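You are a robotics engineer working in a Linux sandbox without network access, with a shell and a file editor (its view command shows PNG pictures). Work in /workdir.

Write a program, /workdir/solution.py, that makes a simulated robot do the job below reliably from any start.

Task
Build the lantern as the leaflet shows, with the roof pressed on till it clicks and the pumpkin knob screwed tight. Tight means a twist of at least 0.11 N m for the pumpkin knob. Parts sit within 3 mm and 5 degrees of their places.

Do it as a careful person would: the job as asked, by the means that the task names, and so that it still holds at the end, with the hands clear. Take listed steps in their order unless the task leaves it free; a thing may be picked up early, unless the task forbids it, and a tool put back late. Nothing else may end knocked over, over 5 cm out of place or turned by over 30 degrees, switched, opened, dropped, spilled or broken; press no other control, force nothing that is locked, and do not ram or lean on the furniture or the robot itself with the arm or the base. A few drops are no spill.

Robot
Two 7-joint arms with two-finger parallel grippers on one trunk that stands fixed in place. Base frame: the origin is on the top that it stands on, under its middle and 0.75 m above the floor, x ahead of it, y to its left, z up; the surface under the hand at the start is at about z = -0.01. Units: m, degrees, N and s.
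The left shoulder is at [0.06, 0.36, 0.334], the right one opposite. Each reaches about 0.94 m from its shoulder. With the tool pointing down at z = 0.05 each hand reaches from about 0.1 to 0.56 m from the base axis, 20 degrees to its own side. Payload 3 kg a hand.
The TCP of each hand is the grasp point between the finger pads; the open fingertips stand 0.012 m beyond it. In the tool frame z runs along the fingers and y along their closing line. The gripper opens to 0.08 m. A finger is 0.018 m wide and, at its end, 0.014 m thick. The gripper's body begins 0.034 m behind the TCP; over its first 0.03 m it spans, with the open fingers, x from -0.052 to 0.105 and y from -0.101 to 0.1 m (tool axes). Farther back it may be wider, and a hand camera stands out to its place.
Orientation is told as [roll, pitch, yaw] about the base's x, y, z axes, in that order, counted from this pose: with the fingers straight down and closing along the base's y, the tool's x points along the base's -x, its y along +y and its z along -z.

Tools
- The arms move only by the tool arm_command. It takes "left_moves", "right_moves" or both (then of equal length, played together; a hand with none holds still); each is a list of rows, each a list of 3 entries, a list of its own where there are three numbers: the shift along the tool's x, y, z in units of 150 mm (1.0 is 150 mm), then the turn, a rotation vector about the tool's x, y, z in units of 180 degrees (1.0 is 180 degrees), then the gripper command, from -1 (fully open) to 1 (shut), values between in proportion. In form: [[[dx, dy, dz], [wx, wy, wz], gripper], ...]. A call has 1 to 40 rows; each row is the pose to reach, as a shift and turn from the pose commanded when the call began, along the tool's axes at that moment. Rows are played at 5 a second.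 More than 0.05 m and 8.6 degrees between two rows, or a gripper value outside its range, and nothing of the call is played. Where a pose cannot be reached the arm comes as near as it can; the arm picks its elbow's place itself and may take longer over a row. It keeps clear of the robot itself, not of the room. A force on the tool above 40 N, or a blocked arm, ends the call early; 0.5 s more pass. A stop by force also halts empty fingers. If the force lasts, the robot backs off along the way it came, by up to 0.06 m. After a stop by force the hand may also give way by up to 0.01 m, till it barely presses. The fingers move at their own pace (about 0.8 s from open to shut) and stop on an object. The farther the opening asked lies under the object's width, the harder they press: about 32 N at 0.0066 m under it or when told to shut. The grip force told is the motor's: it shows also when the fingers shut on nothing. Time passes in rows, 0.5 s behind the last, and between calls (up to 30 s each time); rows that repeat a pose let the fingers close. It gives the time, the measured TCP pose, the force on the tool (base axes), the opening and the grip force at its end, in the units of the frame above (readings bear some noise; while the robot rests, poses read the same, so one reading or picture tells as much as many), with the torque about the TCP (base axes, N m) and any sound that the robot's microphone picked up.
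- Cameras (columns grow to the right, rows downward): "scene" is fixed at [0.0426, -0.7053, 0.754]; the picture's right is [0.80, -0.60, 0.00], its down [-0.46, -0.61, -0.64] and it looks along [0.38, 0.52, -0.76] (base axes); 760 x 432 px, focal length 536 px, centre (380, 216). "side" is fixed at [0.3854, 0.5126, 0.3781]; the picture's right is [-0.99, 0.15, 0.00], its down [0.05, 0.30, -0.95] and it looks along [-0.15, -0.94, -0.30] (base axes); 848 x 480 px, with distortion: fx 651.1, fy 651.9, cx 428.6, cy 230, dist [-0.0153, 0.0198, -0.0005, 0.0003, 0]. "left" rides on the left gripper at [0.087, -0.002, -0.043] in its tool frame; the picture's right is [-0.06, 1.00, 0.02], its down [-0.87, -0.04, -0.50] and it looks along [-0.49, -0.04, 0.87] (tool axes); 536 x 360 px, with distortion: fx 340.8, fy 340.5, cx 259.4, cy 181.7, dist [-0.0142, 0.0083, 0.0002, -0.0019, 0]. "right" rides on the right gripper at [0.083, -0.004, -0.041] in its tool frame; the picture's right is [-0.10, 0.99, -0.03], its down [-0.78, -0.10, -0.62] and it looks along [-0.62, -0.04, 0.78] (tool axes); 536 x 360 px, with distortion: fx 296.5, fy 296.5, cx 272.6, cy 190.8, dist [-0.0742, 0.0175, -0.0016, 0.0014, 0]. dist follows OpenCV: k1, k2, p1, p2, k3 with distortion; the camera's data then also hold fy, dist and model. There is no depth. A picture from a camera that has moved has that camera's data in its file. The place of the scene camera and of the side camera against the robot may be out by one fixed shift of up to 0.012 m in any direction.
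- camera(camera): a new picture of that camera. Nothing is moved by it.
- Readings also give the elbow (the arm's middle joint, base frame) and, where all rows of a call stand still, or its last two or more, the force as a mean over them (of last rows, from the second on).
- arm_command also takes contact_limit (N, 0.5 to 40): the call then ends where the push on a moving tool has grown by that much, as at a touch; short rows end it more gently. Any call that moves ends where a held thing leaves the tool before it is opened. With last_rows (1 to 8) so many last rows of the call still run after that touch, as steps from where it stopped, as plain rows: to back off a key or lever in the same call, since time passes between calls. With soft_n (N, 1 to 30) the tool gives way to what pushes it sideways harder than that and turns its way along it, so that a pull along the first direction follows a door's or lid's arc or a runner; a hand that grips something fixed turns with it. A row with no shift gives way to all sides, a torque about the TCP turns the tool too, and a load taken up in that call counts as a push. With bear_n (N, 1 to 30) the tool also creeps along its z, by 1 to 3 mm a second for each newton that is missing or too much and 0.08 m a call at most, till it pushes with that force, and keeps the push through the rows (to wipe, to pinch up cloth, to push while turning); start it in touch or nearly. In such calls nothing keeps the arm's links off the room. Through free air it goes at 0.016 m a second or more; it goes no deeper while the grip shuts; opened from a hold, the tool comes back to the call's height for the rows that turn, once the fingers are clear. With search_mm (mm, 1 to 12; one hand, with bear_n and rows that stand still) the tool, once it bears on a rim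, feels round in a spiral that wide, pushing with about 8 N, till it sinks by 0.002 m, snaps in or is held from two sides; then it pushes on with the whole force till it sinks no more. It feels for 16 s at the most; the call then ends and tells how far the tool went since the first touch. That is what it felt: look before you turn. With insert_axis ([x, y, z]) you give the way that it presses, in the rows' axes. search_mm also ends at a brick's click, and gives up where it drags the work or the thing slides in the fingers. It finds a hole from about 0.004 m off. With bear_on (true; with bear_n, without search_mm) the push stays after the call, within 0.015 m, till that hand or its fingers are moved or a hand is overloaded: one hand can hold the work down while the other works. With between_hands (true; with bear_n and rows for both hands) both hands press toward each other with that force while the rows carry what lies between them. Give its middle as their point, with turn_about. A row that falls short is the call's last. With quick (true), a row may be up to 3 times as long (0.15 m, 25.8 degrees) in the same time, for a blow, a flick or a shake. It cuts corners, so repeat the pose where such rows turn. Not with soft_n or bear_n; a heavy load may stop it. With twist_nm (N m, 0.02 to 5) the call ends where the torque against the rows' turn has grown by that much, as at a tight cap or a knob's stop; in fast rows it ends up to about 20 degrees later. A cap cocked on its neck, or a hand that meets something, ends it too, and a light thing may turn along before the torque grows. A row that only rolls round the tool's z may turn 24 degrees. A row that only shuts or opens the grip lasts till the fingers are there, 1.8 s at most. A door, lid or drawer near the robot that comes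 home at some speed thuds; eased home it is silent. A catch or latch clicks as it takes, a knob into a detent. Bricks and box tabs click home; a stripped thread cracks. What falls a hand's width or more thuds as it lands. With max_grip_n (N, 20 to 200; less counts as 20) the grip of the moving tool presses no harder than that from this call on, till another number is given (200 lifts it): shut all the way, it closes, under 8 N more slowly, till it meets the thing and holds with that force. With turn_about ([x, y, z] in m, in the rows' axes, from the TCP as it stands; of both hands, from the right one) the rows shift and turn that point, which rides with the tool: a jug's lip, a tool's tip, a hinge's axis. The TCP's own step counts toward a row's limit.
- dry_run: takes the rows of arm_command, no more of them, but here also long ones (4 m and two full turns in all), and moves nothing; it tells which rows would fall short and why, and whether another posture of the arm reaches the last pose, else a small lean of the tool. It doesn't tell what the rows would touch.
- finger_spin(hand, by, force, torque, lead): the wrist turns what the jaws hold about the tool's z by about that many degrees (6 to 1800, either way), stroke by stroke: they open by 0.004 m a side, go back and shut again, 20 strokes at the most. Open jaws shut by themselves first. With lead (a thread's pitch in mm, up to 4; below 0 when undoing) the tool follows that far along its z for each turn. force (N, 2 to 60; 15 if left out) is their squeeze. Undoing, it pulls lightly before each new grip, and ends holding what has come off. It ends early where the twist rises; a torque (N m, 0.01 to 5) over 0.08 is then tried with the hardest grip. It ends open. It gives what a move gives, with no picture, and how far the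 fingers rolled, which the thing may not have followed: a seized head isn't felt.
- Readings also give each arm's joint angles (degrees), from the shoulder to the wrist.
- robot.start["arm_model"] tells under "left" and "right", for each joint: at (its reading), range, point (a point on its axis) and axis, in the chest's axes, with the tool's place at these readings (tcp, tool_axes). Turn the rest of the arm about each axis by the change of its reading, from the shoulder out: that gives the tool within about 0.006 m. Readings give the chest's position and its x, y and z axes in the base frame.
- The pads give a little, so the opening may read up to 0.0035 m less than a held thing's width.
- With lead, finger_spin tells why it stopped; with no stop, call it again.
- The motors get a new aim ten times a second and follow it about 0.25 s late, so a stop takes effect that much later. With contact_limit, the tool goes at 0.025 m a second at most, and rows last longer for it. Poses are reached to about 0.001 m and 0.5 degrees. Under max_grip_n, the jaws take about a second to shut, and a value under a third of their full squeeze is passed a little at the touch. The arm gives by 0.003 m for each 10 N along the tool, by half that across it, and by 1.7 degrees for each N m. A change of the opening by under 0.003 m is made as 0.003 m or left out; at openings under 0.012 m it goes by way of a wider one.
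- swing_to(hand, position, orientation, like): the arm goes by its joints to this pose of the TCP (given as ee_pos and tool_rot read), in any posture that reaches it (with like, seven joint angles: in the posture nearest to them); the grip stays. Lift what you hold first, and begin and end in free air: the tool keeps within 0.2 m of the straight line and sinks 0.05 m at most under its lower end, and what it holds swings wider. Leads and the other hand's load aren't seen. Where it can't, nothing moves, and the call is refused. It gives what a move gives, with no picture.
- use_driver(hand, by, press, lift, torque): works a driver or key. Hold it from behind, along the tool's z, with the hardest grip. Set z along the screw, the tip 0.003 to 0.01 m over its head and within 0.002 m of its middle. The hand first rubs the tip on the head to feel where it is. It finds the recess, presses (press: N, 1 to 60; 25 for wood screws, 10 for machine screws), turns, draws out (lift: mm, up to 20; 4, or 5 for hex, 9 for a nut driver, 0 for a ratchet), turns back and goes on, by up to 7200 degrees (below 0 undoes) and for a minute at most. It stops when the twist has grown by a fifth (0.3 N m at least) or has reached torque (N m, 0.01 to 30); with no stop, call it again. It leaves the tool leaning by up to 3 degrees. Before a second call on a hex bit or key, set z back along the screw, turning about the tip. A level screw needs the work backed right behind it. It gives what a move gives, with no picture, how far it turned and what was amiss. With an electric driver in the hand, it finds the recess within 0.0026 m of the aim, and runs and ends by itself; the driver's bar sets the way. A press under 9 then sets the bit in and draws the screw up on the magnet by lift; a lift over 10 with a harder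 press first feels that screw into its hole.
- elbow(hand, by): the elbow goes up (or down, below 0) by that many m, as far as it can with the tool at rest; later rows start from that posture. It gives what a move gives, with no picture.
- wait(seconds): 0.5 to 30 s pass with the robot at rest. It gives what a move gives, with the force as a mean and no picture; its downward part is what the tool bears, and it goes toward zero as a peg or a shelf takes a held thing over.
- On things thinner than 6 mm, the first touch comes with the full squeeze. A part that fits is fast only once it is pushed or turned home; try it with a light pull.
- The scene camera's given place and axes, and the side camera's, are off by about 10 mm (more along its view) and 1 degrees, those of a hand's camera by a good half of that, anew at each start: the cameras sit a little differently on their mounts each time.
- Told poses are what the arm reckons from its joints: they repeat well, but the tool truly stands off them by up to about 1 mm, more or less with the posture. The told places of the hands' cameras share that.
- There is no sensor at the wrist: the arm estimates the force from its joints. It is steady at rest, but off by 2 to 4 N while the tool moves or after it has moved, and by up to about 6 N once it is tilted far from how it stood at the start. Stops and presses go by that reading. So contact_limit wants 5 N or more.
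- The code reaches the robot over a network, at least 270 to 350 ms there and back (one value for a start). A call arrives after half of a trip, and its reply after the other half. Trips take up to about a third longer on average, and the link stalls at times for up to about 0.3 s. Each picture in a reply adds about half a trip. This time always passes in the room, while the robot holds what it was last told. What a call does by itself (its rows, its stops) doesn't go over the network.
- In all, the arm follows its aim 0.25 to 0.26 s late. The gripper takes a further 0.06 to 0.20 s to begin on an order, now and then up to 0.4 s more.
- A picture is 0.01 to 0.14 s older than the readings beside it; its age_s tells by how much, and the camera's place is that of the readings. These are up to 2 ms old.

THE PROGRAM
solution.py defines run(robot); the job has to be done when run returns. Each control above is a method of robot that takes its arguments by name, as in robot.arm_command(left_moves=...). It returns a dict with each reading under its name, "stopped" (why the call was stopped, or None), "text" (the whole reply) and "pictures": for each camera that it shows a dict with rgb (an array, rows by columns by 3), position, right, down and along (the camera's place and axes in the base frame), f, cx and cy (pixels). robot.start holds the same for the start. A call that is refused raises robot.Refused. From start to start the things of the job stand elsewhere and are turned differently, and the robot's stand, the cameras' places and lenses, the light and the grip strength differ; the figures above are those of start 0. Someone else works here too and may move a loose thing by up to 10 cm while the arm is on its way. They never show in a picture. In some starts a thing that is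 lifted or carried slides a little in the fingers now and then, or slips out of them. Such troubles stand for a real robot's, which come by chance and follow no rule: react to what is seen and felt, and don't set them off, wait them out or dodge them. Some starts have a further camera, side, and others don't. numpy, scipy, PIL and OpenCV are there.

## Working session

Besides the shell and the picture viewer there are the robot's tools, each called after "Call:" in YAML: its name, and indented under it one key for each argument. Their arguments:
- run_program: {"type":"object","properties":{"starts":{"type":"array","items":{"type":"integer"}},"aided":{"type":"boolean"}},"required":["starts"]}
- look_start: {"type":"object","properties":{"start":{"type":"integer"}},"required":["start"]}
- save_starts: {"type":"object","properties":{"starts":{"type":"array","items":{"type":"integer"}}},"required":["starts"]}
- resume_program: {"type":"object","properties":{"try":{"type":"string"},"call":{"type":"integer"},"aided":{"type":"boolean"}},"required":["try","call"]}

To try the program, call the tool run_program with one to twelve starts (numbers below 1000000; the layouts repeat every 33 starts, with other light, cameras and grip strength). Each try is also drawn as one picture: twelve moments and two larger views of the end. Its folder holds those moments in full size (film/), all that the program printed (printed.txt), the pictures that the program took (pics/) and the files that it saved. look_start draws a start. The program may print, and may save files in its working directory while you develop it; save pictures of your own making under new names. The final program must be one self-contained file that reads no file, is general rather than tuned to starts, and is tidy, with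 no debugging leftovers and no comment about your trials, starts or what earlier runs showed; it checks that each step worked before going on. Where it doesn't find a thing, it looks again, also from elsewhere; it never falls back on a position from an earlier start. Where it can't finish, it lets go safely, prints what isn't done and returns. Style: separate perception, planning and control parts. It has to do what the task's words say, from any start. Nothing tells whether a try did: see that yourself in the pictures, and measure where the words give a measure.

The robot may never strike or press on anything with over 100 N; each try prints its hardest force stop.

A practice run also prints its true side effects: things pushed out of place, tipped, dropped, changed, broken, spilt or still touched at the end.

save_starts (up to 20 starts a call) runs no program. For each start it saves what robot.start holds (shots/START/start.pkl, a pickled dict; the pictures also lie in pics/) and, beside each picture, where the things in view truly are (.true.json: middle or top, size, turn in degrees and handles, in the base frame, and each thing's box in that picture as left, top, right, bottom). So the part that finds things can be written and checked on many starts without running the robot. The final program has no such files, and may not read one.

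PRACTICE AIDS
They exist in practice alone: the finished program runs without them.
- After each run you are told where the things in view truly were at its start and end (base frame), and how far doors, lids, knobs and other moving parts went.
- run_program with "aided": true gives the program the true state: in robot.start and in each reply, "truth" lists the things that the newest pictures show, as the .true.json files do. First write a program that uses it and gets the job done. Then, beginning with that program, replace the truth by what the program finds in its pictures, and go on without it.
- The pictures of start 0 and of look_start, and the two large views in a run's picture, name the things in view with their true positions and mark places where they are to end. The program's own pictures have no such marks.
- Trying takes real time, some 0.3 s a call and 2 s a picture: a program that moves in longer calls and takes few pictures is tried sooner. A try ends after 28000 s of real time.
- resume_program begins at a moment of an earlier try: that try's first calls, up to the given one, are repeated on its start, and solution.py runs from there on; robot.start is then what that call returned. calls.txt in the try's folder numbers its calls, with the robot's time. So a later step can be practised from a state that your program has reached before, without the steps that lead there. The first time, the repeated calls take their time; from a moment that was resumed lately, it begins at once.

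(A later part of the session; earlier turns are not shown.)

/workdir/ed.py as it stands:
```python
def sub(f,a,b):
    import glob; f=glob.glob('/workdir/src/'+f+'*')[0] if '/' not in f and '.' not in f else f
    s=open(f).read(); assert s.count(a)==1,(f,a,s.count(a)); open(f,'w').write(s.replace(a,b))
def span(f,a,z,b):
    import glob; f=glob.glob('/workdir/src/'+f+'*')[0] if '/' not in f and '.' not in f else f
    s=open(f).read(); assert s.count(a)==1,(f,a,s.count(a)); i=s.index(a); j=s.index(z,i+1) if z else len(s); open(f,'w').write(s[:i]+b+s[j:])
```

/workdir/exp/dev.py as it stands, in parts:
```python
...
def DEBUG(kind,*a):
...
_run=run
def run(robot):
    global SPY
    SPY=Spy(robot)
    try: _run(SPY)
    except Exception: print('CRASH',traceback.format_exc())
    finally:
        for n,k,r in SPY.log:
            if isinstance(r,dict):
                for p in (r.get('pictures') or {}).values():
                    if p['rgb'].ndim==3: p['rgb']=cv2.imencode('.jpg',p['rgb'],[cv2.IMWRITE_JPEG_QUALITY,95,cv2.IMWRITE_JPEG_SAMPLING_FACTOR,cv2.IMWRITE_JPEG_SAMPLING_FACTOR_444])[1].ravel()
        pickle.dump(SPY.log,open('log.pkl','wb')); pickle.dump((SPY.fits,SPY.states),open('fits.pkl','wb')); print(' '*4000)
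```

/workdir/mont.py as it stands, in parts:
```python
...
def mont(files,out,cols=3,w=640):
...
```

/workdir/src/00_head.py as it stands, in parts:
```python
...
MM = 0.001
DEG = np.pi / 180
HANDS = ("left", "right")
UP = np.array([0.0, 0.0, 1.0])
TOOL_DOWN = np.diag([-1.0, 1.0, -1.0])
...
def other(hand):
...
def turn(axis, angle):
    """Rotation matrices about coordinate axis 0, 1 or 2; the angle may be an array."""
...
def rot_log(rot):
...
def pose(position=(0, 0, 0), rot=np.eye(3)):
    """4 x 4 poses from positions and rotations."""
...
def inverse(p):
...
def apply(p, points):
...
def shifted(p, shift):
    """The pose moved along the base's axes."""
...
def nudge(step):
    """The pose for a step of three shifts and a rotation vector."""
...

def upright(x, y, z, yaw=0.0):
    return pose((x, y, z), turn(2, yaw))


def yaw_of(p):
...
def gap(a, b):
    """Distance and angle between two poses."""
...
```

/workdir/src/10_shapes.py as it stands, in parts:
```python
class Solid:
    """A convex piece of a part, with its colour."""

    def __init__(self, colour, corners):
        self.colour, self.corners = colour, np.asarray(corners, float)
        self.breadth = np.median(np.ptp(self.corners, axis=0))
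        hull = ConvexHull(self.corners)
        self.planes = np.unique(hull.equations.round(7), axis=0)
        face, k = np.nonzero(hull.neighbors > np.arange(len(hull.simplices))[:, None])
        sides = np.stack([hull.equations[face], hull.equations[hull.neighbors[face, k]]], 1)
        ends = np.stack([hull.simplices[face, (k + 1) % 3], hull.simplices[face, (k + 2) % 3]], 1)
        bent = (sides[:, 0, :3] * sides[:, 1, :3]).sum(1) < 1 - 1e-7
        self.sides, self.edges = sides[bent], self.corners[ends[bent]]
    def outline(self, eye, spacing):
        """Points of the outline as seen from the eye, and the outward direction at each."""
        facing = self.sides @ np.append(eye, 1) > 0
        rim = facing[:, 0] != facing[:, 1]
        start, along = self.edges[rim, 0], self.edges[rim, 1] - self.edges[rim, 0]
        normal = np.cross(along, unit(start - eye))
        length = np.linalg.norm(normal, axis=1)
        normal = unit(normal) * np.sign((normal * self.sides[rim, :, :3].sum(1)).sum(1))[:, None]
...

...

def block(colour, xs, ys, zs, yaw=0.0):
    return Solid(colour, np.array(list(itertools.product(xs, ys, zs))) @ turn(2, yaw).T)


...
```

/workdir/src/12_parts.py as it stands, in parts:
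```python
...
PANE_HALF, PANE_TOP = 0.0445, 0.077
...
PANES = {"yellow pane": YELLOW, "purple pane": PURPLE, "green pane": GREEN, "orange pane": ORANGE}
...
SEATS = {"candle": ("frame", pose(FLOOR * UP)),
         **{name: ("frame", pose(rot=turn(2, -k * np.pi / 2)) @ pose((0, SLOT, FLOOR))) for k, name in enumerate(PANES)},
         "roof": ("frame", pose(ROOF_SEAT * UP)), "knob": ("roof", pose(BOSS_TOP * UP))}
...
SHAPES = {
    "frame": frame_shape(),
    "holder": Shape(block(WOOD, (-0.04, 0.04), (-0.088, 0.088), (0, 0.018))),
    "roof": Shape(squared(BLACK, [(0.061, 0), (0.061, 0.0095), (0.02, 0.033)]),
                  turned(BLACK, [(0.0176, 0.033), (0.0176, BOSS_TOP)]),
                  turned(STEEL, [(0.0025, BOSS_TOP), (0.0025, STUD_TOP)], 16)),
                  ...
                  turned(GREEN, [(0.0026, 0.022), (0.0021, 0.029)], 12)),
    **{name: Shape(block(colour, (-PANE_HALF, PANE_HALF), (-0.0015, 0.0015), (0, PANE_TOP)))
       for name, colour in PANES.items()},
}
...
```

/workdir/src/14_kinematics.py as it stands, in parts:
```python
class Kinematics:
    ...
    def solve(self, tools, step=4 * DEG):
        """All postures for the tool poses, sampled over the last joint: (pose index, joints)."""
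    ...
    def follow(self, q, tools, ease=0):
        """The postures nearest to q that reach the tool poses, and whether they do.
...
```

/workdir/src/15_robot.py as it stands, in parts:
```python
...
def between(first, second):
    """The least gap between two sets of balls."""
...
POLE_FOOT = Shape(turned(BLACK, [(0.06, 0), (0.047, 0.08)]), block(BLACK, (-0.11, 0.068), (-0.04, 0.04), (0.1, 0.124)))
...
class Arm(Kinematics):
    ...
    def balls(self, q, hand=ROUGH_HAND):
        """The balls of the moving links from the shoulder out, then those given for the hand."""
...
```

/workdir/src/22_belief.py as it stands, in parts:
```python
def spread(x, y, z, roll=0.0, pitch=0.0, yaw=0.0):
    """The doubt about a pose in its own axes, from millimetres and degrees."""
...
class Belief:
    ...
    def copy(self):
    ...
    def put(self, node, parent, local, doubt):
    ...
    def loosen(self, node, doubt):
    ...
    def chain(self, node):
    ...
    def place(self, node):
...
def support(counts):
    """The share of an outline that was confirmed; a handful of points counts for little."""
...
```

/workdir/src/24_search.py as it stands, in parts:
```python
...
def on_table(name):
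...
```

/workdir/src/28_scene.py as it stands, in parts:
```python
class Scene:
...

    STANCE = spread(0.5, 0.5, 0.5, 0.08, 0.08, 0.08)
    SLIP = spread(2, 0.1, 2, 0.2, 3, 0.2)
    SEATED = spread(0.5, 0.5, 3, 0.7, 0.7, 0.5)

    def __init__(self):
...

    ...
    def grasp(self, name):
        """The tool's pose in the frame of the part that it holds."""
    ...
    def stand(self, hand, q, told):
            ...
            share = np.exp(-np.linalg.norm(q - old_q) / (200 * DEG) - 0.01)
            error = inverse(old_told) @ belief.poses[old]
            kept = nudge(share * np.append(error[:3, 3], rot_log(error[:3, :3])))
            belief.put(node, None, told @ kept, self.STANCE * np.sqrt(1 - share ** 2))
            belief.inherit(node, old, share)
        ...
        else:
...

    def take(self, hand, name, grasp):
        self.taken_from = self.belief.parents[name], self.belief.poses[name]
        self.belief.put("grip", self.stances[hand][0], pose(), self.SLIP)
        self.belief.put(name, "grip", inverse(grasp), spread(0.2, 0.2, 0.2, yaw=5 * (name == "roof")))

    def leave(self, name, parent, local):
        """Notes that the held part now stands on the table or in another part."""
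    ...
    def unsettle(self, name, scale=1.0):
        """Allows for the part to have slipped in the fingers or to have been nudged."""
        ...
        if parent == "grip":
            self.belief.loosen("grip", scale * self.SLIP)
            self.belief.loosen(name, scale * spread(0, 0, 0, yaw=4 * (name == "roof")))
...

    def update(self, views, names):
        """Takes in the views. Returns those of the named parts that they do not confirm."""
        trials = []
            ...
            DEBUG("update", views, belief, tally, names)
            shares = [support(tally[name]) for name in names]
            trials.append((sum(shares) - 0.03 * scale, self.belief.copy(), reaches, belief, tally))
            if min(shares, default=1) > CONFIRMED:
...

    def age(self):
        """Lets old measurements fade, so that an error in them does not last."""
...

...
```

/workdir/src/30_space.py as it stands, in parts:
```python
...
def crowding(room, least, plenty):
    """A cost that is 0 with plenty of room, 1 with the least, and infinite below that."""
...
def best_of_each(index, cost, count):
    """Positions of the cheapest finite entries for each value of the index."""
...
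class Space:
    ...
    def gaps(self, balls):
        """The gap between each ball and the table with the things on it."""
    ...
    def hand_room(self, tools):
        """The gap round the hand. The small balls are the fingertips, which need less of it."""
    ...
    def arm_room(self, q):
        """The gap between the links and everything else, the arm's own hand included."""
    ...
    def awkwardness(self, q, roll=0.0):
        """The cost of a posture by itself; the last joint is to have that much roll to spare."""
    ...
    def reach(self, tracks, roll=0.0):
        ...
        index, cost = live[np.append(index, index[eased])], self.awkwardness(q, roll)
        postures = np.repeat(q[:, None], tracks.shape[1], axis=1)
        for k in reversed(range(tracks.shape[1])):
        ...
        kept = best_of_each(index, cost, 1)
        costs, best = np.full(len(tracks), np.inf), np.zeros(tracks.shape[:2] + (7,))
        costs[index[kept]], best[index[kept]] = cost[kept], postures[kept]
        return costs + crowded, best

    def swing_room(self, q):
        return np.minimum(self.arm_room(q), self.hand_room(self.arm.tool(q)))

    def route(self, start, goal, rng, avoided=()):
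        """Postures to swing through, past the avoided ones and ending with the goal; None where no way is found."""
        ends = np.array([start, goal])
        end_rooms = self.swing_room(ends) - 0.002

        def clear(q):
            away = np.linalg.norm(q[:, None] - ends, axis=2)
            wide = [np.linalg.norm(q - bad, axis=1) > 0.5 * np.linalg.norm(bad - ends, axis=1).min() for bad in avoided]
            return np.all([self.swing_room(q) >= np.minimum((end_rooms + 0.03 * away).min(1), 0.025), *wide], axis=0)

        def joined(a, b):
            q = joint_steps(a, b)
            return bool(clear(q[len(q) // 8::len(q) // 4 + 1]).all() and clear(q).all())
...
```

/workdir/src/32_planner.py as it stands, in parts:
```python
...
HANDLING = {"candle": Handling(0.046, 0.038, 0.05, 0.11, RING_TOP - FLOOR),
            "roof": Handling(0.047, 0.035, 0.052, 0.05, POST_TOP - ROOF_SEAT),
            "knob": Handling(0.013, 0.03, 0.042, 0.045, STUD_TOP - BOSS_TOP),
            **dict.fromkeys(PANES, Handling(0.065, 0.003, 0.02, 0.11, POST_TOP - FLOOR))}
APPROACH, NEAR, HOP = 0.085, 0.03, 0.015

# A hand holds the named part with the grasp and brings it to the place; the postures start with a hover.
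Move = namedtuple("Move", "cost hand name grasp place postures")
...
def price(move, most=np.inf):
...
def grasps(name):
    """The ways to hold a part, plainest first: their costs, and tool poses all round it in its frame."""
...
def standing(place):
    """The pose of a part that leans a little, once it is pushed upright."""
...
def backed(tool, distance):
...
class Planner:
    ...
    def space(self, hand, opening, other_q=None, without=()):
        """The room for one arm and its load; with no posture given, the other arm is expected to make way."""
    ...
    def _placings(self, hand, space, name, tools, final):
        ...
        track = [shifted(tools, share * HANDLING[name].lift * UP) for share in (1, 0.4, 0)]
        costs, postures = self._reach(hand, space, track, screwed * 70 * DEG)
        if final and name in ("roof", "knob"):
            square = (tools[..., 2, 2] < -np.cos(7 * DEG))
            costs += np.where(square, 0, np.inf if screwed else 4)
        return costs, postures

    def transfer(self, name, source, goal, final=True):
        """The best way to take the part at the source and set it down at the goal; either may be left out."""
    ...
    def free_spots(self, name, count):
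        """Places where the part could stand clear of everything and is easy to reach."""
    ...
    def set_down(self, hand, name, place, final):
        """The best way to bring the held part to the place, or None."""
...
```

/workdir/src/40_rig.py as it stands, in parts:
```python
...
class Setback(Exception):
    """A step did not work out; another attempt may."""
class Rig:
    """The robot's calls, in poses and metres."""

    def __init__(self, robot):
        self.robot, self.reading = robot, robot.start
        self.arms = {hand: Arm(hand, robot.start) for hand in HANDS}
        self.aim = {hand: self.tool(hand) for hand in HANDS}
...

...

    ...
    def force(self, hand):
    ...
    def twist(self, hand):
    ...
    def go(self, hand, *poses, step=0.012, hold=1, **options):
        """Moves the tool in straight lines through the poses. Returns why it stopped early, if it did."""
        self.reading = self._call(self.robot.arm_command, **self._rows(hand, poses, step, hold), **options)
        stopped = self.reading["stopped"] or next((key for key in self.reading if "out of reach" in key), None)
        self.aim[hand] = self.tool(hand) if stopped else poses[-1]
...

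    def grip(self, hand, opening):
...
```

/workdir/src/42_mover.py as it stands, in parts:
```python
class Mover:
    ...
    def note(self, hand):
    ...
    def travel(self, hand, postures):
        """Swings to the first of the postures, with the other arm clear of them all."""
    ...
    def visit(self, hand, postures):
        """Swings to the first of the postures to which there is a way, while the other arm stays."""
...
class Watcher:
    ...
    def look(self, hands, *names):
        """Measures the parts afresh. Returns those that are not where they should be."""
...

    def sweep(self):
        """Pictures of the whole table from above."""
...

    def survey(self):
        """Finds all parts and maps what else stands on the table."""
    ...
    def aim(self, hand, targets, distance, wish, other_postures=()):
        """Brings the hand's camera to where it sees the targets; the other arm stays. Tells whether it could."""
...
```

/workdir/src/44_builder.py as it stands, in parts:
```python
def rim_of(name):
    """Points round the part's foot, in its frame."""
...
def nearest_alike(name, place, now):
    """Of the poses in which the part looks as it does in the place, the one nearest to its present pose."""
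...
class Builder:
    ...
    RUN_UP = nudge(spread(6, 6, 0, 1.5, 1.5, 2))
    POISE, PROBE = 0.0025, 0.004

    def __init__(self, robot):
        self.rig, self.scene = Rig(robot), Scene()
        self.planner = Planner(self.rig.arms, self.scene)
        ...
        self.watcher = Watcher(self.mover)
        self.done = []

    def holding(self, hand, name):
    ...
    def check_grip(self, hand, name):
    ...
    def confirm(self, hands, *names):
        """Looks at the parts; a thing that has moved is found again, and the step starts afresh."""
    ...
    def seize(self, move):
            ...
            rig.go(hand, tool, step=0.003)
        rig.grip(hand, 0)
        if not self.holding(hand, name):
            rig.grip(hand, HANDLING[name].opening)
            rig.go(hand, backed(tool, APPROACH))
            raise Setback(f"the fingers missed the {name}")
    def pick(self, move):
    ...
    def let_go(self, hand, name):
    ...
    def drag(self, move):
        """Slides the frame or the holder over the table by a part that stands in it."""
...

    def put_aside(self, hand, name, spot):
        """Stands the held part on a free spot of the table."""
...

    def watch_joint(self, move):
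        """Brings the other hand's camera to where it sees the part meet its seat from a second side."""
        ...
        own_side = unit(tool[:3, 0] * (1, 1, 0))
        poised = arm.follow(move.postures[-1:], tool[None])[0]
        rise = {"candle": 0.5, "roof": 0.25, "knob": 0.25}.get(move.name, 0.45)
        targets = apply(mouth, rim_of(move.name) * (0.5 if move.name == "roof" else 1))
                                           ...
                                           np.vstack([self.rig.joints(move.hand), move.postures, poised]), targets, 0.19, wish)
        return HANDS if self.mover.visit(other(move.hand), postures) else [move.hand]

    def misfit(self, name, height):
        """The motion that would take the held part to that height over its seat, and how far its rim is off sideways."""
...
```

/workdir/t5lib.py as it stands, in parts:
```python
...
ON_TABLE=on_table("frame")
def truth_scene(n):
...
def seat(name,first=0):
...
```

```bash
cd /workdir && cat > top.py <<'E'
from t5lib import *
def top(pl,balls=None,s=600):
    im=np.full((int(.85*s),int(1.0*s),3),255,np.uint8); px=lambda p:(int((.2-p[1])*s),int((.7-p[0])*s))
    for p in np.vstack([pl.scene.clutter,POLE_FOOT.skin,pl.arms['right'].plate]): cv2.circle(im,px(p),1,(int(200-p[2]*600),)*3,-1)
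    col={'frame':(0,0,0),'roof':(90,40,0),'candle':(120,200,220),'knob':(0,100,255),'holder':(90,150,200),'yellow pane':(0,220,220),'purple pane':(200,0,150),'green pane':(0,180,0),'orange pane':(0,60,255)}
    for k in sorted(pl.scene.belief.parts(),key=lambda k:k in PANES):
        for p in apply(pl.scene.belief.place(k),SHAPES[k].skin): cv2.circle(im,px(p),1,col[k],-1)
    cv2.circle(im,px((.06,-.36)),int(.06*s),(0,0,0))
    for b in ([] if balls is None else balls): cv2.circle(im,px(b),int(b[3]*s),(255,0,0))
    return im
if __name__=='__main__': mont([top(truth_scene(int(n))) for n in sys.argv[1:]],'v/a.png',3,600)
E
python3 top.py 0 14 16
cat > why.py <<'E'
from t5lib import *
pl=truth_scene(int(sys.argv[1])); name=sys.argv[2]; src=pl.scene.belief.place(name); c,H=grasps(name); T=(src@H).reshape(-1,4,4); Hh=H.reshape(-1,4,4)
for k in SEATS:
    if k==name: break
    pl.scene.belief.put(k,*SEATS[k],ON_TABLE)
if len(sys.argv)>3: T=(pl.scene.seat(name)@H).reshape(-1,4,4)
for h in HANDS:
    sp=pl.space(h,HANDLING[name].opening,without=[name]); room=sp.hand_room(T); ok=np.flatnonzero(room>-.002); print(h,len(ok),(room>.002).sum()); out=[]
    for k in ok[np.argsort(-room[ok])][:150]:
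        i,q=sp.arm.solve(T[k][None],2*DEG)
        if not len(q): continue
        q=q[np.isfinite(sp.awkwardness(q))]
        if not len(q): continue
        ar=sp.arm_room(q); j=ar.argmax(); balls=sp.arm.balls(q[j]); g=Hh[k]
        parts=[sp.gaps(balls[7:26]).min(),between(balls[:26],sp.fixed),between(balls[15:26],np.vstack([sp.arm.foot,sp.keep_out])),between(balls[20:],balls[:7])]
        tr=sp.hand_room(np.array([backed(T[k],APPROACH),backed(T[k],NEAR),shifted(T[k],HOP*UP)]))
        out.append((min(room[k]-.002,ar[j]-.012,tr.min()-.002),'tilt %.0f yaw %.0f room %.1f %s arm %.1f'%(np.arcsin(g[2,0])/DEG,yaw_of(T[k])/DEG,room[k]/MM,(tr/MM).round(),ar[j]/MM),(np.array(parts)/MM).round(),(q[j]/DEG).round()))
    for o in sorted(out,key=lambda o:-o[0])[:4]: print('  ',*o[1:])
E
python3 why.py 0 candle; python3 why.py 16 knob; python3 why.py 14 'orange pane';python3 why.py 14 'orange pane' s
```

```text
left 68 46
   tilt -35 yaw 103 room 21.1 [18. 40. 17.] arm 33.4 [ 40.  33.  69. 308.] [-104.   39.   16. -107.  150.  181.  192.]
   tilt -35 yaw 103 room 15.4 [17. 39. 18.] arm 33.2 [ 40.  33.  66. 310.] [-102.   40.   14. -108.  148.  179.  196.]
   tilt -35 yaw 103 room 21.1 [15. 36. 25.] arm 29.6 [ 35.  30. 100. 294.] [ -49.   43.  -37. -120.  123.  155. -112.]
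   tilt -35 yaw 88 room 15.4 [14. 40. 18.] arm 40.0 [ 40.  51.  87. 313.] [ -59.   43.  -25. -113.  137.  171. -116.]
right 68 46
   tilt -25 yaw 103 room 5.3 [33. 28.  3.] arm 30.2 [30. 30. 79. 97.] [ -53.  -31.  144. -156. -150.  206.  -42.]
   tilt -25 yaw 88 room 5.3 [29. 28.  3.] arm 40.0 [40. 45. 79. 76.] [ 129.   35.  -48. -159. -133.  211.  -54.]
   tilt -25 yaw 118 room 4.3 [40. 26.  2.] arm 16.8 [40. 17. 75. 60.] [ 153.   39.  -56. -161. -131.  211.  -72.]
   tilt -25 yaw 73 room 4.3 [40. 26.  2.] arm 40.0 [40. 63. 75. 75.] [ 118.   33.  -44. -160. -132.  211.  -48.]
left 0 0
right 0 0
left 180 180
   tilt 0 yaw 69 room 40.0 [40. 40. 40.] arm 40.0 [ 40. 252. 192. 155.] [  35.   70.  -76. -137.   86.  114.   12.]
   tilt 0 yaw -111 room 40.0 [40. 40. 40.] arm 40.0 [ 40. 199. 234. 261.] [ -50.   17.    2. -144.   -1.  161. -116.]
   tilt -10 yaw 69 room 40.0 [40. 40. 40.] arm 40.0 [ 40. 257. 182. 145.] [  39.   69.  -73. -139.   85.  126.   16.]
   tilt -10 yaw -111 room 40.0 [40. 40. 40.] arm 40.0 [ 40. 165. 247. 244.] [ -86.   22.   33. -141.   -8.  154. -116.]
right 180 178
   tilt 0 yaw 69 room 40.0 [40. 40. 40.] arm 40.0 [ 40. 198. 253. 281.] [  64.   20.  -11. -139.   11.  159. -206.]
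   tilt 0 yaw -111 room 40.0 [40. 40. 40.] arm 40.0 [ 40.  55. 236. 250.] [ 113.   38.  -56. -135.   59.  143.  -58.]
   tilt -10 yaw 69 room 40.0 [40. 40. 40.] arm 40.0 [ 40. 172. 258. 297.] [  78.   24.  -25. -132.   13.  144. -206.]
   tilt -10 yaw -111 room 40.0 [40. 40. 40.] arm 40.0 [ 40.  44. 249. 234.] [ 117.   40.  -58. -137.   79.  146.  -74.]
left 0 0
right 0 0
```

View /workdir/v/a.png

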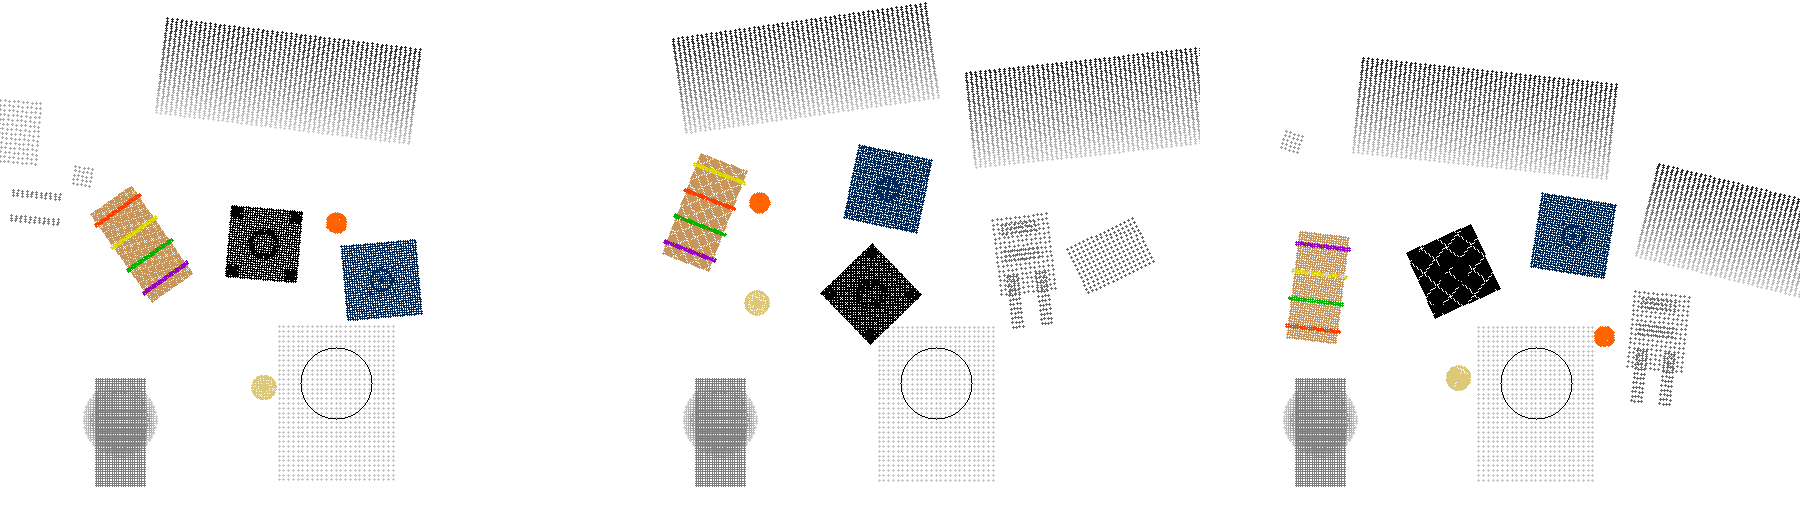

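```bash
cd /workdir && ./sh 1 | sed -n '/#461/,/#474/p' | grep -v ' camera ' | cut -c1-330 | head -12; for s in 1 2 5; do ./sh $s | grep -E 'depth knob|seated knob' | sed 's/.*,\[/[/' | tr '\n' ' '; echo; ./sh $s | grep '^stroke' | awk '{printf "%.2f ",$3}'; echo; done; ./sh 2 | grep -B9 '^stroke 4' | grep go | cut -c1-150 | tail -4
```

```text
  #461 go right 695.9 [0.1815,-0.6254,0.0433] [-0.1,20.0,-67.7] q [-64   9  -1 161   2  30   0]  F [0.1,-1.2,2.3] 0.04 g 0.0349 31.0 
  #462 go right 699.2 [0.1903,-0.6468,0.1239] [-0.1,20.0,-67.7] q [-63  -4  -2 158   1  46   2]  F [0.9,1.4,-1.8] -0.17 g 0.0349 31.4 
  #463 swing_to right 702.0 [0.3514,-0.6873,0.1806] [0.0,15.0,-51.6] q [-53   3   5 137   1  55   3] dq 12 F [0.1,-1.0,1.3] -0.08 g 0.0349 31.4 
  #464 swing_to right 703.5 [0.3774,-0.6678,0.1708] [9.0,19.1,-54.8] q [-53   6   5 135  13  58   0] dq 4 F [-1.3,-1.0,1.6] -0.12 g 0.0349 31.3 
  #465 swing_to right 705.2 [0.4496,-0.7299,0.0928] [0.0,20.0,-44.9] q [-44  29   0 113   1  58   1] dq 0 F [-1.3,-0.3,-0.1] -0.04 g 0.0349 31.2 
  update *roof=236/236
  #468 go right 711.6 [0.4494,-0.7302,0.0432] [0.0,20.0,-44.9] q [-43  35   0 112   1  53   1]  F [0.6,-0.3,0.8] -0.04 g 0.0349 30.8 {'stopped': 'stopped in row 12 (right hand): the force on the tool passed its limit at 40 N (the readings are from after the stop); the commanded pose is now the measured one','stopped in row 12 (r
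  #469 go right 713.1 [0.4497,-0.7304,0.0433] [0.0,20.0,-44.9] q [-43  35   0 112   1  53   1]  F [1.1,0.4,0.7] -0.03 g 0.048 0.0 
  #470 go right 715.4 [0.4599,-0.7413,0.1013] [0.0,20.0,-45.0] q [-43  30  -1 110   1  60   1]  F [-1.2,-1.2,0.1] -0.05 g 0.048 0.0 
  update *roof=264/272
STEP roof at 472 cpu 77
  PLAN roof [('right',0.7,[-44,29,0,-129,0,157,-44]),None]
[-0.16,0.1,3.16]] [-0.02,0.28,-4.5]] [0.09,0.25,-3.59]] [0.16,0.22,-2.73]] [0.09,0.24,-1.64]] [0.14,0.1,-0.65]] [0.34,-1.84,0.38]] [-1.04,-0.77,0.41]] [-0.45,-1.02,-1.61]] 
-0.19 -0.03 -0.02 -0.13 -0.06 -0.03 0.20 0.13 0.01 -0.08 -0.03 -0.02 0.06 0.03 0.15 0.09 0.05 0.07 0.32 0.32 0.00 
[0.42,0.25,2.62]] [0.08,-0.1,-5.44]] [0.24,0.04,-4.6]] [0.21,-0.06,-3.67]] [0.08,-0.01,-3.0]] [0.16,-0.15,-2.02]] [-0.32,0.36,-1.14]] [-2.87,-0.41,-0.19]] [-1.6,-0.32,0.39]] 
-0.07 0.13 -0.11 -0.24 0.02 0.06 0.19 0.13 0.05 -0.18 -0.11 0.03 -0.06 -0.05 0.07 0.02 0.01 0.01 0.32 0.41 0.16 
[0.41,0.26,2.83]] [0.39,-0.02,-5.54]] [0.35,-0.23,-4.63]] [0.58,-0.17,-3.93]] [0.63,-0.07,-2.95]] [0.77,-0.3,-1.85]] [-0.1,-0.11,-1.03]] [-2.04,-0.56,-0.71]] [-1.56,-0.34,0.36]] 
0.01 -0.19 -0.07 0.01 -0.07 0.01 -0.24 -0.04 -0.06 -0.05 -0.01 0.00 0.01 0.04 -0.15 -0.09 0.07 0.41 0.23 0.39 0.35 
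  #448 go left 712.3 [0.3283,-0.1435,0.152] [-0.2,1.7,-164.9] q [ 54  19   8 123  -7  39 -98]  F [-0.1,0.3,-0.7] -0.07 g 0.0396 0.0 
  #449 go left 716.5 [0.3281,-0.1433,0.1517] [-0.2,1.6,-44.6] q [ 72  19 -10 122   6  41  13]  F [-0.4,0.4,0.4] 0.01 g 0.0396 0.0 
  #450 go left 717.9 [0.3281,-0.1433,0.1516] [-0.2,1.6,-44.7] q [ 72  19 -10 122   6  41  13]  F [-0.6,0.2,0.5] 0.02 g 0.0297 36.5 
  #451 go left 722.3 [0.328,-0.1436,0.1513] [-0.2,1.6,-165.2] q [ 54  19   8 123  -7  38 -98]  F [-2.9,1.9,0.3] 0.03 g 0.0297 35.1 
```

```bash
cd /workdir && ./sh 1 | sed -n '/#318/,/#346/p' | grep -E 'update|REF' | cut -c1-200 | head -8; echo; ./sh 7 | sed -n '/#445/,/#459/p' | grep -v ' camera ' | cut -c1-200 | tail -7;  ./sh 7 | grep -A2 '#459' | cut -c1-200; echo; ./sh 5 | sed -n '/#288/,/#303/p' | grep -E 'update|find' | cut -c1-200 | head -4; echo;  ./sh 6 | sed -n '/#66/,/#93/p' | grep -E 'update|find' | cut -c1-200 | head -4; python3 ov.py 7 458
```

```text
  # swing_to REFUSED it found no way there; nothing moved
  # swing_to REFUSED it found no way there; nothing moved
  # swing_to REFUSED it found no way there; nothing moved
  # swing_to REFUSED it found no way there; nothing moved
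  # swing_to REFUSED it found no way there; nothing moved
  # swing_to REFUSED it found no way there; nothing moved
  # swing_to REFUSED it found no way there; nothing moved
  # swing_to REFUSED it found no way there; nothing moved

  #459 camera right cpu 79
  update frame=17/51 holder=28/40 *knob=0/0
  update frame=17/51 holder=28/41 *knob=0/0

  update holder=150/155 *orange=46/68
  update frame=12/17 holder=186/189 *orange=35/84
  update frame=12/17 holder=184/191 *orange=22/82
```

```bash
cd /workdir && python3 - <<'E'
from ed import *
# grazing faces
sub('10','''    """A convex piece of a part, with its colour."""

    def __init__(self, colour, corners):
        self.colour, self.corners = colour, np.asarray(corners, float)''','''    """A convex piece of a part. Its faces lose their colour when they are seen flatter than the gloss angle."""

    def __init__(self, colour, corners, gloss=0.0):
        self.colour, self.corners, self.gloss = colour, np.asarray(corners, float), gloss''')
sub('10','''        facing = self.sides @ np.append(eye, 1) > 0
        rim = facing[:, 0] != facing[:, 1]
''','''        facing = self.sides @ np.append(eye, 1) / np.linalg.norm(self.edges.mean(1) - eye, axis=1)[:, None]
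        rim = (facing.min(1) <= 0) & (facing.max(1) > np.sin(self.gloss))
''')
sub('10','''def block(colour, xs, ys, zs, yaw=0.0):
    return Solid(colour, np.array(list(itertools.product(xs, ys, zs))) @ turn(2, yaw).T)''','''def block(colour, xs, ys, zs, yaw=0.0, gloss=0.0):
    return Solid(colour, np.array(list(itertools.product(xs, ys, zs))) @ turn(2, yaw).T, gloss)''')
sub('10',"(0, PANE_TOP)))\n","(0, PANE_TOP), gloss=16 * DEG))\n")
# grip doubts
sub('28',"    SLIP = spread(2, 0.1, 2, 0.2, 3, 0.2)\n","    GRIP = spread(0.5, 0.1, 0.5, 0.15, 0.5, 0.15)\n")
sub('28','''pose(), self.SLIP)
        self.belief.put(name, "grip", inverse(grasp), spread(0.2, 0.2, 0.2, yaw=5 * (name == "roof")))''','''pose(), self.GRIP)
        self.belief.put(name, "grip", inverse(grasp), np.zeros(6))
        self.unsettle(name)''')
sub('28','scale * self.SLIP)','scale * spread(2, 0, 2, pitch=0.3 if name == "knob" else 3))')
sub('28','''            shares = [support(tally[name]) for name in names]
''','''            names = [name for name in names if belief.parents[name] != "grip" or tally[name][:, 1].sum() > 12]
            shares = [support(tally[name]) for name in names]
''')
sub('28','''Returns those of the named parts that they do not confirm."""''','''Returns those of the named parts that they do not confirm; fingers may hide a held one."""''')
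sub('28','''    def age(self):''','''    def turned_along(self, views, angle):
        """Follows the frame, which may have turned by up to that angle. Returns how far it did."""
        before, trials = self.belief.poses["frame"], []
        group = [part for part in self.belief.parts() if "frame" in self.belief.chain(part)]
        for guess in np.linspace(0, angle, int(abs(angle) / (8 * DEG)) + 2):
            prior = self.belief.copy()
            prior.poses["frame"] = before @ pose(rot=turn(2, guess))
            prior.loosen("frame", 0.3 * on_table("frame"))
            belief, tally = fit(prior, views, group, (12, 8, 5, 3, 2, 2))
            trials.append((support(np.vstack(list(tally.values()))), belief))
            DEBUG("update", views, belief, tally, [])
            if trials[-1][0] > 0.7:
                break
        self.belief = max(trials, key=lambda trial: trial[0])[1]
        return yaw_of(inverse(before) @ self.belief.poses["frame"])

    def age(self):''')
# posture search: fall back on twisted postures
span('30',"        postures = np.repeat(q[:, None], tracks.shape[1], axis=1)","    def swing_room","""        costs, best = np.full(len(tracks), np.inf), np.zeros(tracks.shape[:2] + (7,))
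        plain, rest = best_of_each(index, cost, 14), best_of_each(index, cost, 200)
        for tried in (plain, np.setdiff1d(rest, plain)[::2]):
            tried = tried[np.isinf(costs[index[tried]])]
            found, costs[found], best[found] = self._trace(tracks, index[tried], q[tried], roll)
        return costs + crowded, best

    def _trace(self, tracks, index, q, roll):
        \"\"\"Follows the tracks back from postures at their ends: the index, cost and postures of the best for each.\"\"\"
        postures, cost = np.repeat(q[:, None], tracks.shape[1], axis=1), np.zeros(len(q))
        for k in reversed(range(tracks.shape[1])):
            q, reached = self.arm.follow(postures[:, k], tracks[index, k])
            here = self.awkwardness(q, roll) + crowding(self.arm_room(q), 0.012, self.PLENTY)
            postures[:, :k + 1], cost = q[:, None], np.maximum(cost, np.where(reached, here, np.inf))
            kept = best_of_each(index, cost, 6 if k else 1)
            index, cost, postures = index[kept], cost[kept], postures[kept]
        return index, cost, postures

""")
sub('32','''            costs += np.where(square, 0, np.inf if screwed else 4)
''','''            costs += np.where(square, 0, np.inf if screwed else 4)
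        if screwed:
            costs += crowding(space.hand_room(tools[..., None, :, :] @ pose(rot=turn(2, STROKE))).min(-1), 0.003, 0.025)
''')
sub('32',"screwed * 70 * DEG)","screwed * (STROKE[0] + 10 * DEG))")
sub('32',"APPROACH, NEAR, HOP = 0.085, 0.03, 0.015\n","APPROACH, NEAR, HOP = 0.085, 0.03, 0.015\nSTROKE, LEAD = np.linspace(60, -60, 7) * DEG, MM / (2 * np.pi)  # the knob's turn for each grip, and its thread\n")

span('44',"    def put_aside(self","    def watch_joint",'''    def put_aside(self, hand, name):
        """Stands the held part on a free spot of the table."""
        rig, scene = self.rig, self.scene
        moves = (self.planner.set_down(hand, name, spot, False) for spot in self.stopovers + self.planner.free_spots(name, 8))
        move = next(filter(None, moves), None)
        if move is None:
            raise Setback(f"the {name} cannot be set down")
        self.stopovers = []
        self.mover.travel(hand, move.postures)
        self.check_grip(hand, name)
        scene.unsettle(name)
        self.watcher.look([hand], name)
        tool = move.place @ scene.grasp(name)
        if not rig.go(hand, shifted(tool, 0.02 * UP), shifted(tool, 0.005 * UP), step=0.005, contact_limit=10):
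            rig.go(hand, tool, step=0.001, contact_limit=10)
        scene.leave(name, "table", inverse(scene.belief.place("table")) @ move.place)
        self.let_go(hand, name)

''')
sub('44',"""        poised = arm.follow(move.postures[-1:], tool[None])[0]
""","""        poised = arm.follow(move.postures[-1:], tool[None])[0] + np.outer(STROKE if move.name == "knob" else 0, np.eye(7)[6])
""")
span('44',"    def misfit(self","def run(robot)",'''    def misfit(self, name, height=0.0, offset=pose()):
        """The pose at that height over the part's seat, and the way from the rim of its foot to there."""
        now = self.scene.belief.place(name)
        goal = nearest_alike(name, shifted(self.scene.seat(name) @ offset, height * UP), now)
        return goal, apply(goal, rim_of(name)) - apply(now, rim_of(name))

    def heights(self, name):
        """How high the rim of the part's foot is over its seat."""
        return -self.misfit(name)[1][:, 2]

    def seated(self, name):
        distance, angle = gap(self.misfit(name)[0], self.scene.belief.place(name))
        return distance < 0.0025 and angle < 4.5 * DEG

    def review(self, hand, name, eyes, slip):
        """Measures the held part and the one that takes it afresh."""
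        self.check_grip(hand, name)
        self.scene.unsettle(name, slip)
        self.scene.unsettle(SEATS[name][0], 0.2 * slip)
        self.confirm(eyes, name, SEATS[name][0])

    def line_up(self, hand, name, eyes, offset):
        """Poises the part just over its seat. Each try runs up the same way, so that the joints' friction repeats."""
        rig, height = self.rig, HANDLING[name].entry + self.POISE
        for attempt in range(7):
            goal, off = self.misfit(name, height + 0.004 * (attempt == 0), offset)
            DEBUG("misfit", name, off)
            if attempt > 1 and np.hypot(*off.T[:2]).max() < (0.16 + 0.03 * attempt) * MM and abs(off[:, 2]).max() < MM:
                return
            tool = goal @ inverse(self.scene.belief.place(name)) @ rig.aim[hand]
            tool = blend(rig.aim[hand], tool, 1 if attempt < 2 or abs(off).max() > 1.5 * MM else 0.65)
            rig.go(hand, shifted(tool @ self.RUN_UP, 0.016 * UP), shifted(tool, 0.008 * UP), tool, step=0.005, hold=2)
            self.review(hand, name, eyes, 0.1)

    def sink(self, hand, name, height, **options):
        return self.rig.go(hand, shifted(self.rig.aim[hand], (height - self.heights(name).mean()) * UP), **options)

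    def insert(self, hand, name, eyes):
        """Brings the held part into its seat. Later tries aim a little to the sides."""
        rig, entry = self.rig, HANDLING[name].entry
        drive_home = {"roof": self.press, "knob": self.start_thread}.get(name, self.lower)
        for offset in self.AIMS:
            self.line_up(hand, name, eyes, offset)
            poised = rig.aim[hand]
            self.sink(hand, name, entry - self.PROBE, step=0.002, hold=2)
            self.review(hand, name, eyes, 0.5)
            DEBUG("depth", name, self.misfit(name, entry)[1])
            if self.heights(name).max() < entry - 1.5 * MM and drive_home(hand, name, eyes):
                return
            rig.go(hand, shifted(poised, 0.004 * UP), step=0.004)
            self.review(hand, name, eyes, 1)
        raise Setback(f"the {name} does not go into its seat")

    def lower(self, hand, name, eyes):
        """Slides the part down its seat. Tells whether it got there."""
        for _ in range(4):
            before = self.heights(name).mean()
            if not self.sink(hand, name, 0.7 * MM, step=0.004, contact_limit=14):
                return True
            self.review(hand, name, eyes, 1)
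            if self.heights(name).mean() > before - 0.003:
                break
        return self.heights(name).max() < 0.002

    def press(self, hand, name, eyes):
        """Presses the roof on, harder and harder. Tells whether it clicked."""
        rig = self.rig
        seated = shifted(rig.aim[hand], -self.heights(name).mean() * UP)
        for depth in np.arange(0.002, 0.016, 0.002):
            if rig.go(hand, shifted(seated, -depth * UP), step=0.002, hold=2) or rig.clicked:
                break
        rig.go(hand, shifted(rig.aim[hand], rig.force(hand)[2] * rig.GIVE * UP), step=0.003)
        return rig.clicked

    def stroke(self, hand, name, middle, eyes=()):
        """Turns the knob on by one grip. If watched, it goes in steps and tells whether the lantern turned along."""
        rig, scene, height = self.rig, self.scene, self.heights(name).mean()
        seat = standing(scene.seat(name))[:3, 3]
        tools = pose(seat + np.outer(height + LEAD * (STROKE - STROKE[0]), UP), turn(2, STROKE)) @ middle
        rig.grip(hand, HANDLING[name].opening)
        rig.go(hand, tools[0])
        rig.grip(hand, 0)
        self.check_grip(hand, name)
        for k in range(1, len(tools)) if eyes else [-1]:
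            rig.go(hand, tools[k], hold=2)
            DEBUG("twist", k, rig.twist(hand), rig.force(hand).tolist())
            if eyes and self.watcher.turned_along(eyes, STROKE[1] - STROKE[0]) < -3 * DEG:
                return True
        return False

    def start_thread(self, hand, name, eyes):
        """Gives the knob its first turn, pressing lightly."""
        axis = pose(self.scene.belief.place(name)[:3, 3])
        self.rig.go(hand, axis @ pose(rot=turn(2, STROKE[-1])) @ inverse(axis) @ self.rig.aim[hand])
        self.mover.note(hand)
        return True

    def screw(self, hand, name, eyes):
        """Runs the knob down and on until the whole lantern turns with it.

        The table holds the lantern with two to three times the twist that is asked for.
        """
        rig, scene = self.rig, self.scene
        middle = upright(0, 0, 0, yaw_of(rig.aim[hand] @ pose(rot=TOOL_DOWN)) - STROKE[-1]) @ grasps(name)[1][0, 0]
        for _ in range(32):
            near = self.heights(name).mean() < 2.2 * MM
            if self.stroke(hand, name, middle, eyes[-1:] if near else ()):
                return
            scene.belief.loosen(name, spread(0.1, 0.1, 0.4))
            self.watcher.look(eyes, name)
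            DEBUG("depth", name, self.misfit(name)[1])
        raise Setback("the knob does not get tight")

    def fit(self, move):
        """Takes the held part to its seat and leaves it there."""
        scene, hand, name = self.scene, move.hand, move.name
        carrier, local = SEATS[name]
        self.mover.travel(hand, move.postures)
        eyes = self.watch_joint(move)
        self.review(hand, name, eyes, 1)
        self.insert(hand, name, eyes)
        scene.leave(name, carrier, shifted(local, self.heights(name).mean() * (name == "knob") * UP))
        if name == "knob":
            self.screw(hand, name, eyes)
        self.let_go(hand, name)
        self.confirm(eyes, name)
        DEBUG("seated", name, self.misfit(name)[1])
        if not self.seated(name):
            raise Setback(f"the {name} is not seated")
        self.done.append(name)

    def advance(self, name):
        """Does the next thing that brings the part nearer to its seat."""
        scene, planner = self.scene, self.planner
        hand = next(filter(scene.held, HANDS), None)
        if hand:
            move = None if self.stopovers else planner.set_down(hand, name, scene.seat(name), True)
            return self.fit(move) if move else self.put_aside(hand, name)
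        shove = planner.shove(name)
        if shove:
            return self.drag(shove)
        move = planner.transfer(name, standing(scene.belief.place(name)), scene.seat(name))
        relay = planner.relay(name) if price(move) > 4 and name not in PANES else None
        DEBUG("plan", name, move, relay)
        self.stopovers = [relay.place] if price(relay) + 1 < price(move) else []
        if not (move or relay):
            raise Setback(f"neither hand can get the {name} to its seat")
        return self.pick(relay if self.stopovers else move)

    def build(self):
        for hand in HANDS:
            tool = self.rig.aim[hand]
            self.rig.go(hand, shifted(tool, max(0.42 - tool[2, 3], 0) * UP), step=0.03)
        self.watcher.survey()
        for name in SEATS:
            setbacks = 0
            while name not in self.done:
                DEBUG("step", name, self)
                try:
                    self.advance(name)
                except Setback as setback:
                    print("Setback:", setback)
                    setbacks += 1 + 3 * ("into its seat" in str(setback) or "neither" in str(setback))
                    if setbacks > 5 or "to be found" in str(setback):
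                        return


''')
sub('44',"    POISE, PROBE = 0.0025, 0.004\n","""    POISE, PROBE = 0.0025, 0.004
    AIMS = [nudge(spread(x, y, 0, yaw=yaw)) for x, y, yaw in
            ((0, 0, 0), (0, 0, 0), (0, 0.5, 0), (0, -0.5, 0), (0.7, 0, 0), (-0.7, 0, 0), (0, 0, 0.8), (0, 0, -0.8))]
""")
sub('44',"        self.done = []\n","        self.done, self.stopovers = [], []\n")
sub('44',"return HANDS if self.mover.visit(other(move.hand), postures) else [move.hand]","return [move.hand] + [other(move.hand)] * self.mover.visit(other(move.hand), postures)")
sub('00','def upright(x','''def blend(a, b, share):
    """The pose that share of the way from a to b."""
    step = inverse(a) @ b
    return a @ nudge(share * np.append(step[:3, 3], rot_log(step[:3, :3])))


def upright(x''')
sub('28','''            error = inverse(old_told) @ belief.poses[old]
            kept = nudge(share * np.append(error[:3, 3], rot_log(error[:3, :3])))
''','''            kept = blend(pose(), inverse(old_told) @ belief.poses[old], share)
''')
sub('40','''poses and metres."""

''','''poses and metres."""

    GIVE = 0.0003  # metres for each newton along the tool

''')
sub('40',"self.robot, self.reading = robot, robot.start","self.robot, self.reading, self.clicked = robot, robot.start, False")
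sub('40','''        stopped = self.reading["stopped"] or''','''        self.clicked |= any(sound in str(self.reading.get("heard")) for sound in ("snap", "click"))
        stopped = self.reading["stopped"] or''')
sub('42','''    def sweep(self):''','''    def turned_along(self, hands, angle):
        views = self.views(*hands)
        self.scene.age()
        return self.scene.turned_along(views, angle)

    def sweep(self):''')
sub('44','''        rig.grip(hand, 0)
        self.check_grip(hand, name)
        for k''','''        rig.grip(hand, 0)
        if not self.holding(hand, name):
            raise Setback(f"the {name} came off its stud")
        for k''')
E
./mk exp/dev.py; ./p5 0 20
```

```text
0 57s NONE | L1.6 | L2.2 t-10 | L0.7 | L0.7 | L6.1 t-20 | R2.7 t36>>L0.7
20 45s L2.5 t15 q43 | L1.6 | L2.2 t-10 | L0.7 | L5.4 t30 s15 | R4.3 t20>>L3.1 q121 | R7.6 t-18 q-129>>L0.7Traceback (most recent call last):
  File "<stdin>", line 18, in <module>
  File "/workdir/ed.py", line 3, in sub
    s=open(f).read(); assert s.count(a)==1,(f,a,s.count(a)); open(f,'w').write(s.replace(a,b))
                             ^^^^^^^^^^^^^
AssertionError: ('/workdir/src/10_shapes.py', '(0, PANE_TOP)))\n', 0)
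```

```bash
cd /tmp/bash_jobs.*/ && ls -t | head -3 && ls -la $(ls -t | sed -n 2p); grep -l "def turned_along" -r /tmp 2>/dev/null | head
```

```text
a991d9a1b0df
total 12
drwx------ 3 agent agent 4096 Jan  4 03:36 .
drwxrwxrwt 5 root  root  4096 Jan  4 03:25 ..
drwx------ 2 agent agent 4096 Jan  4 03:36 a991d9a1b0df
```

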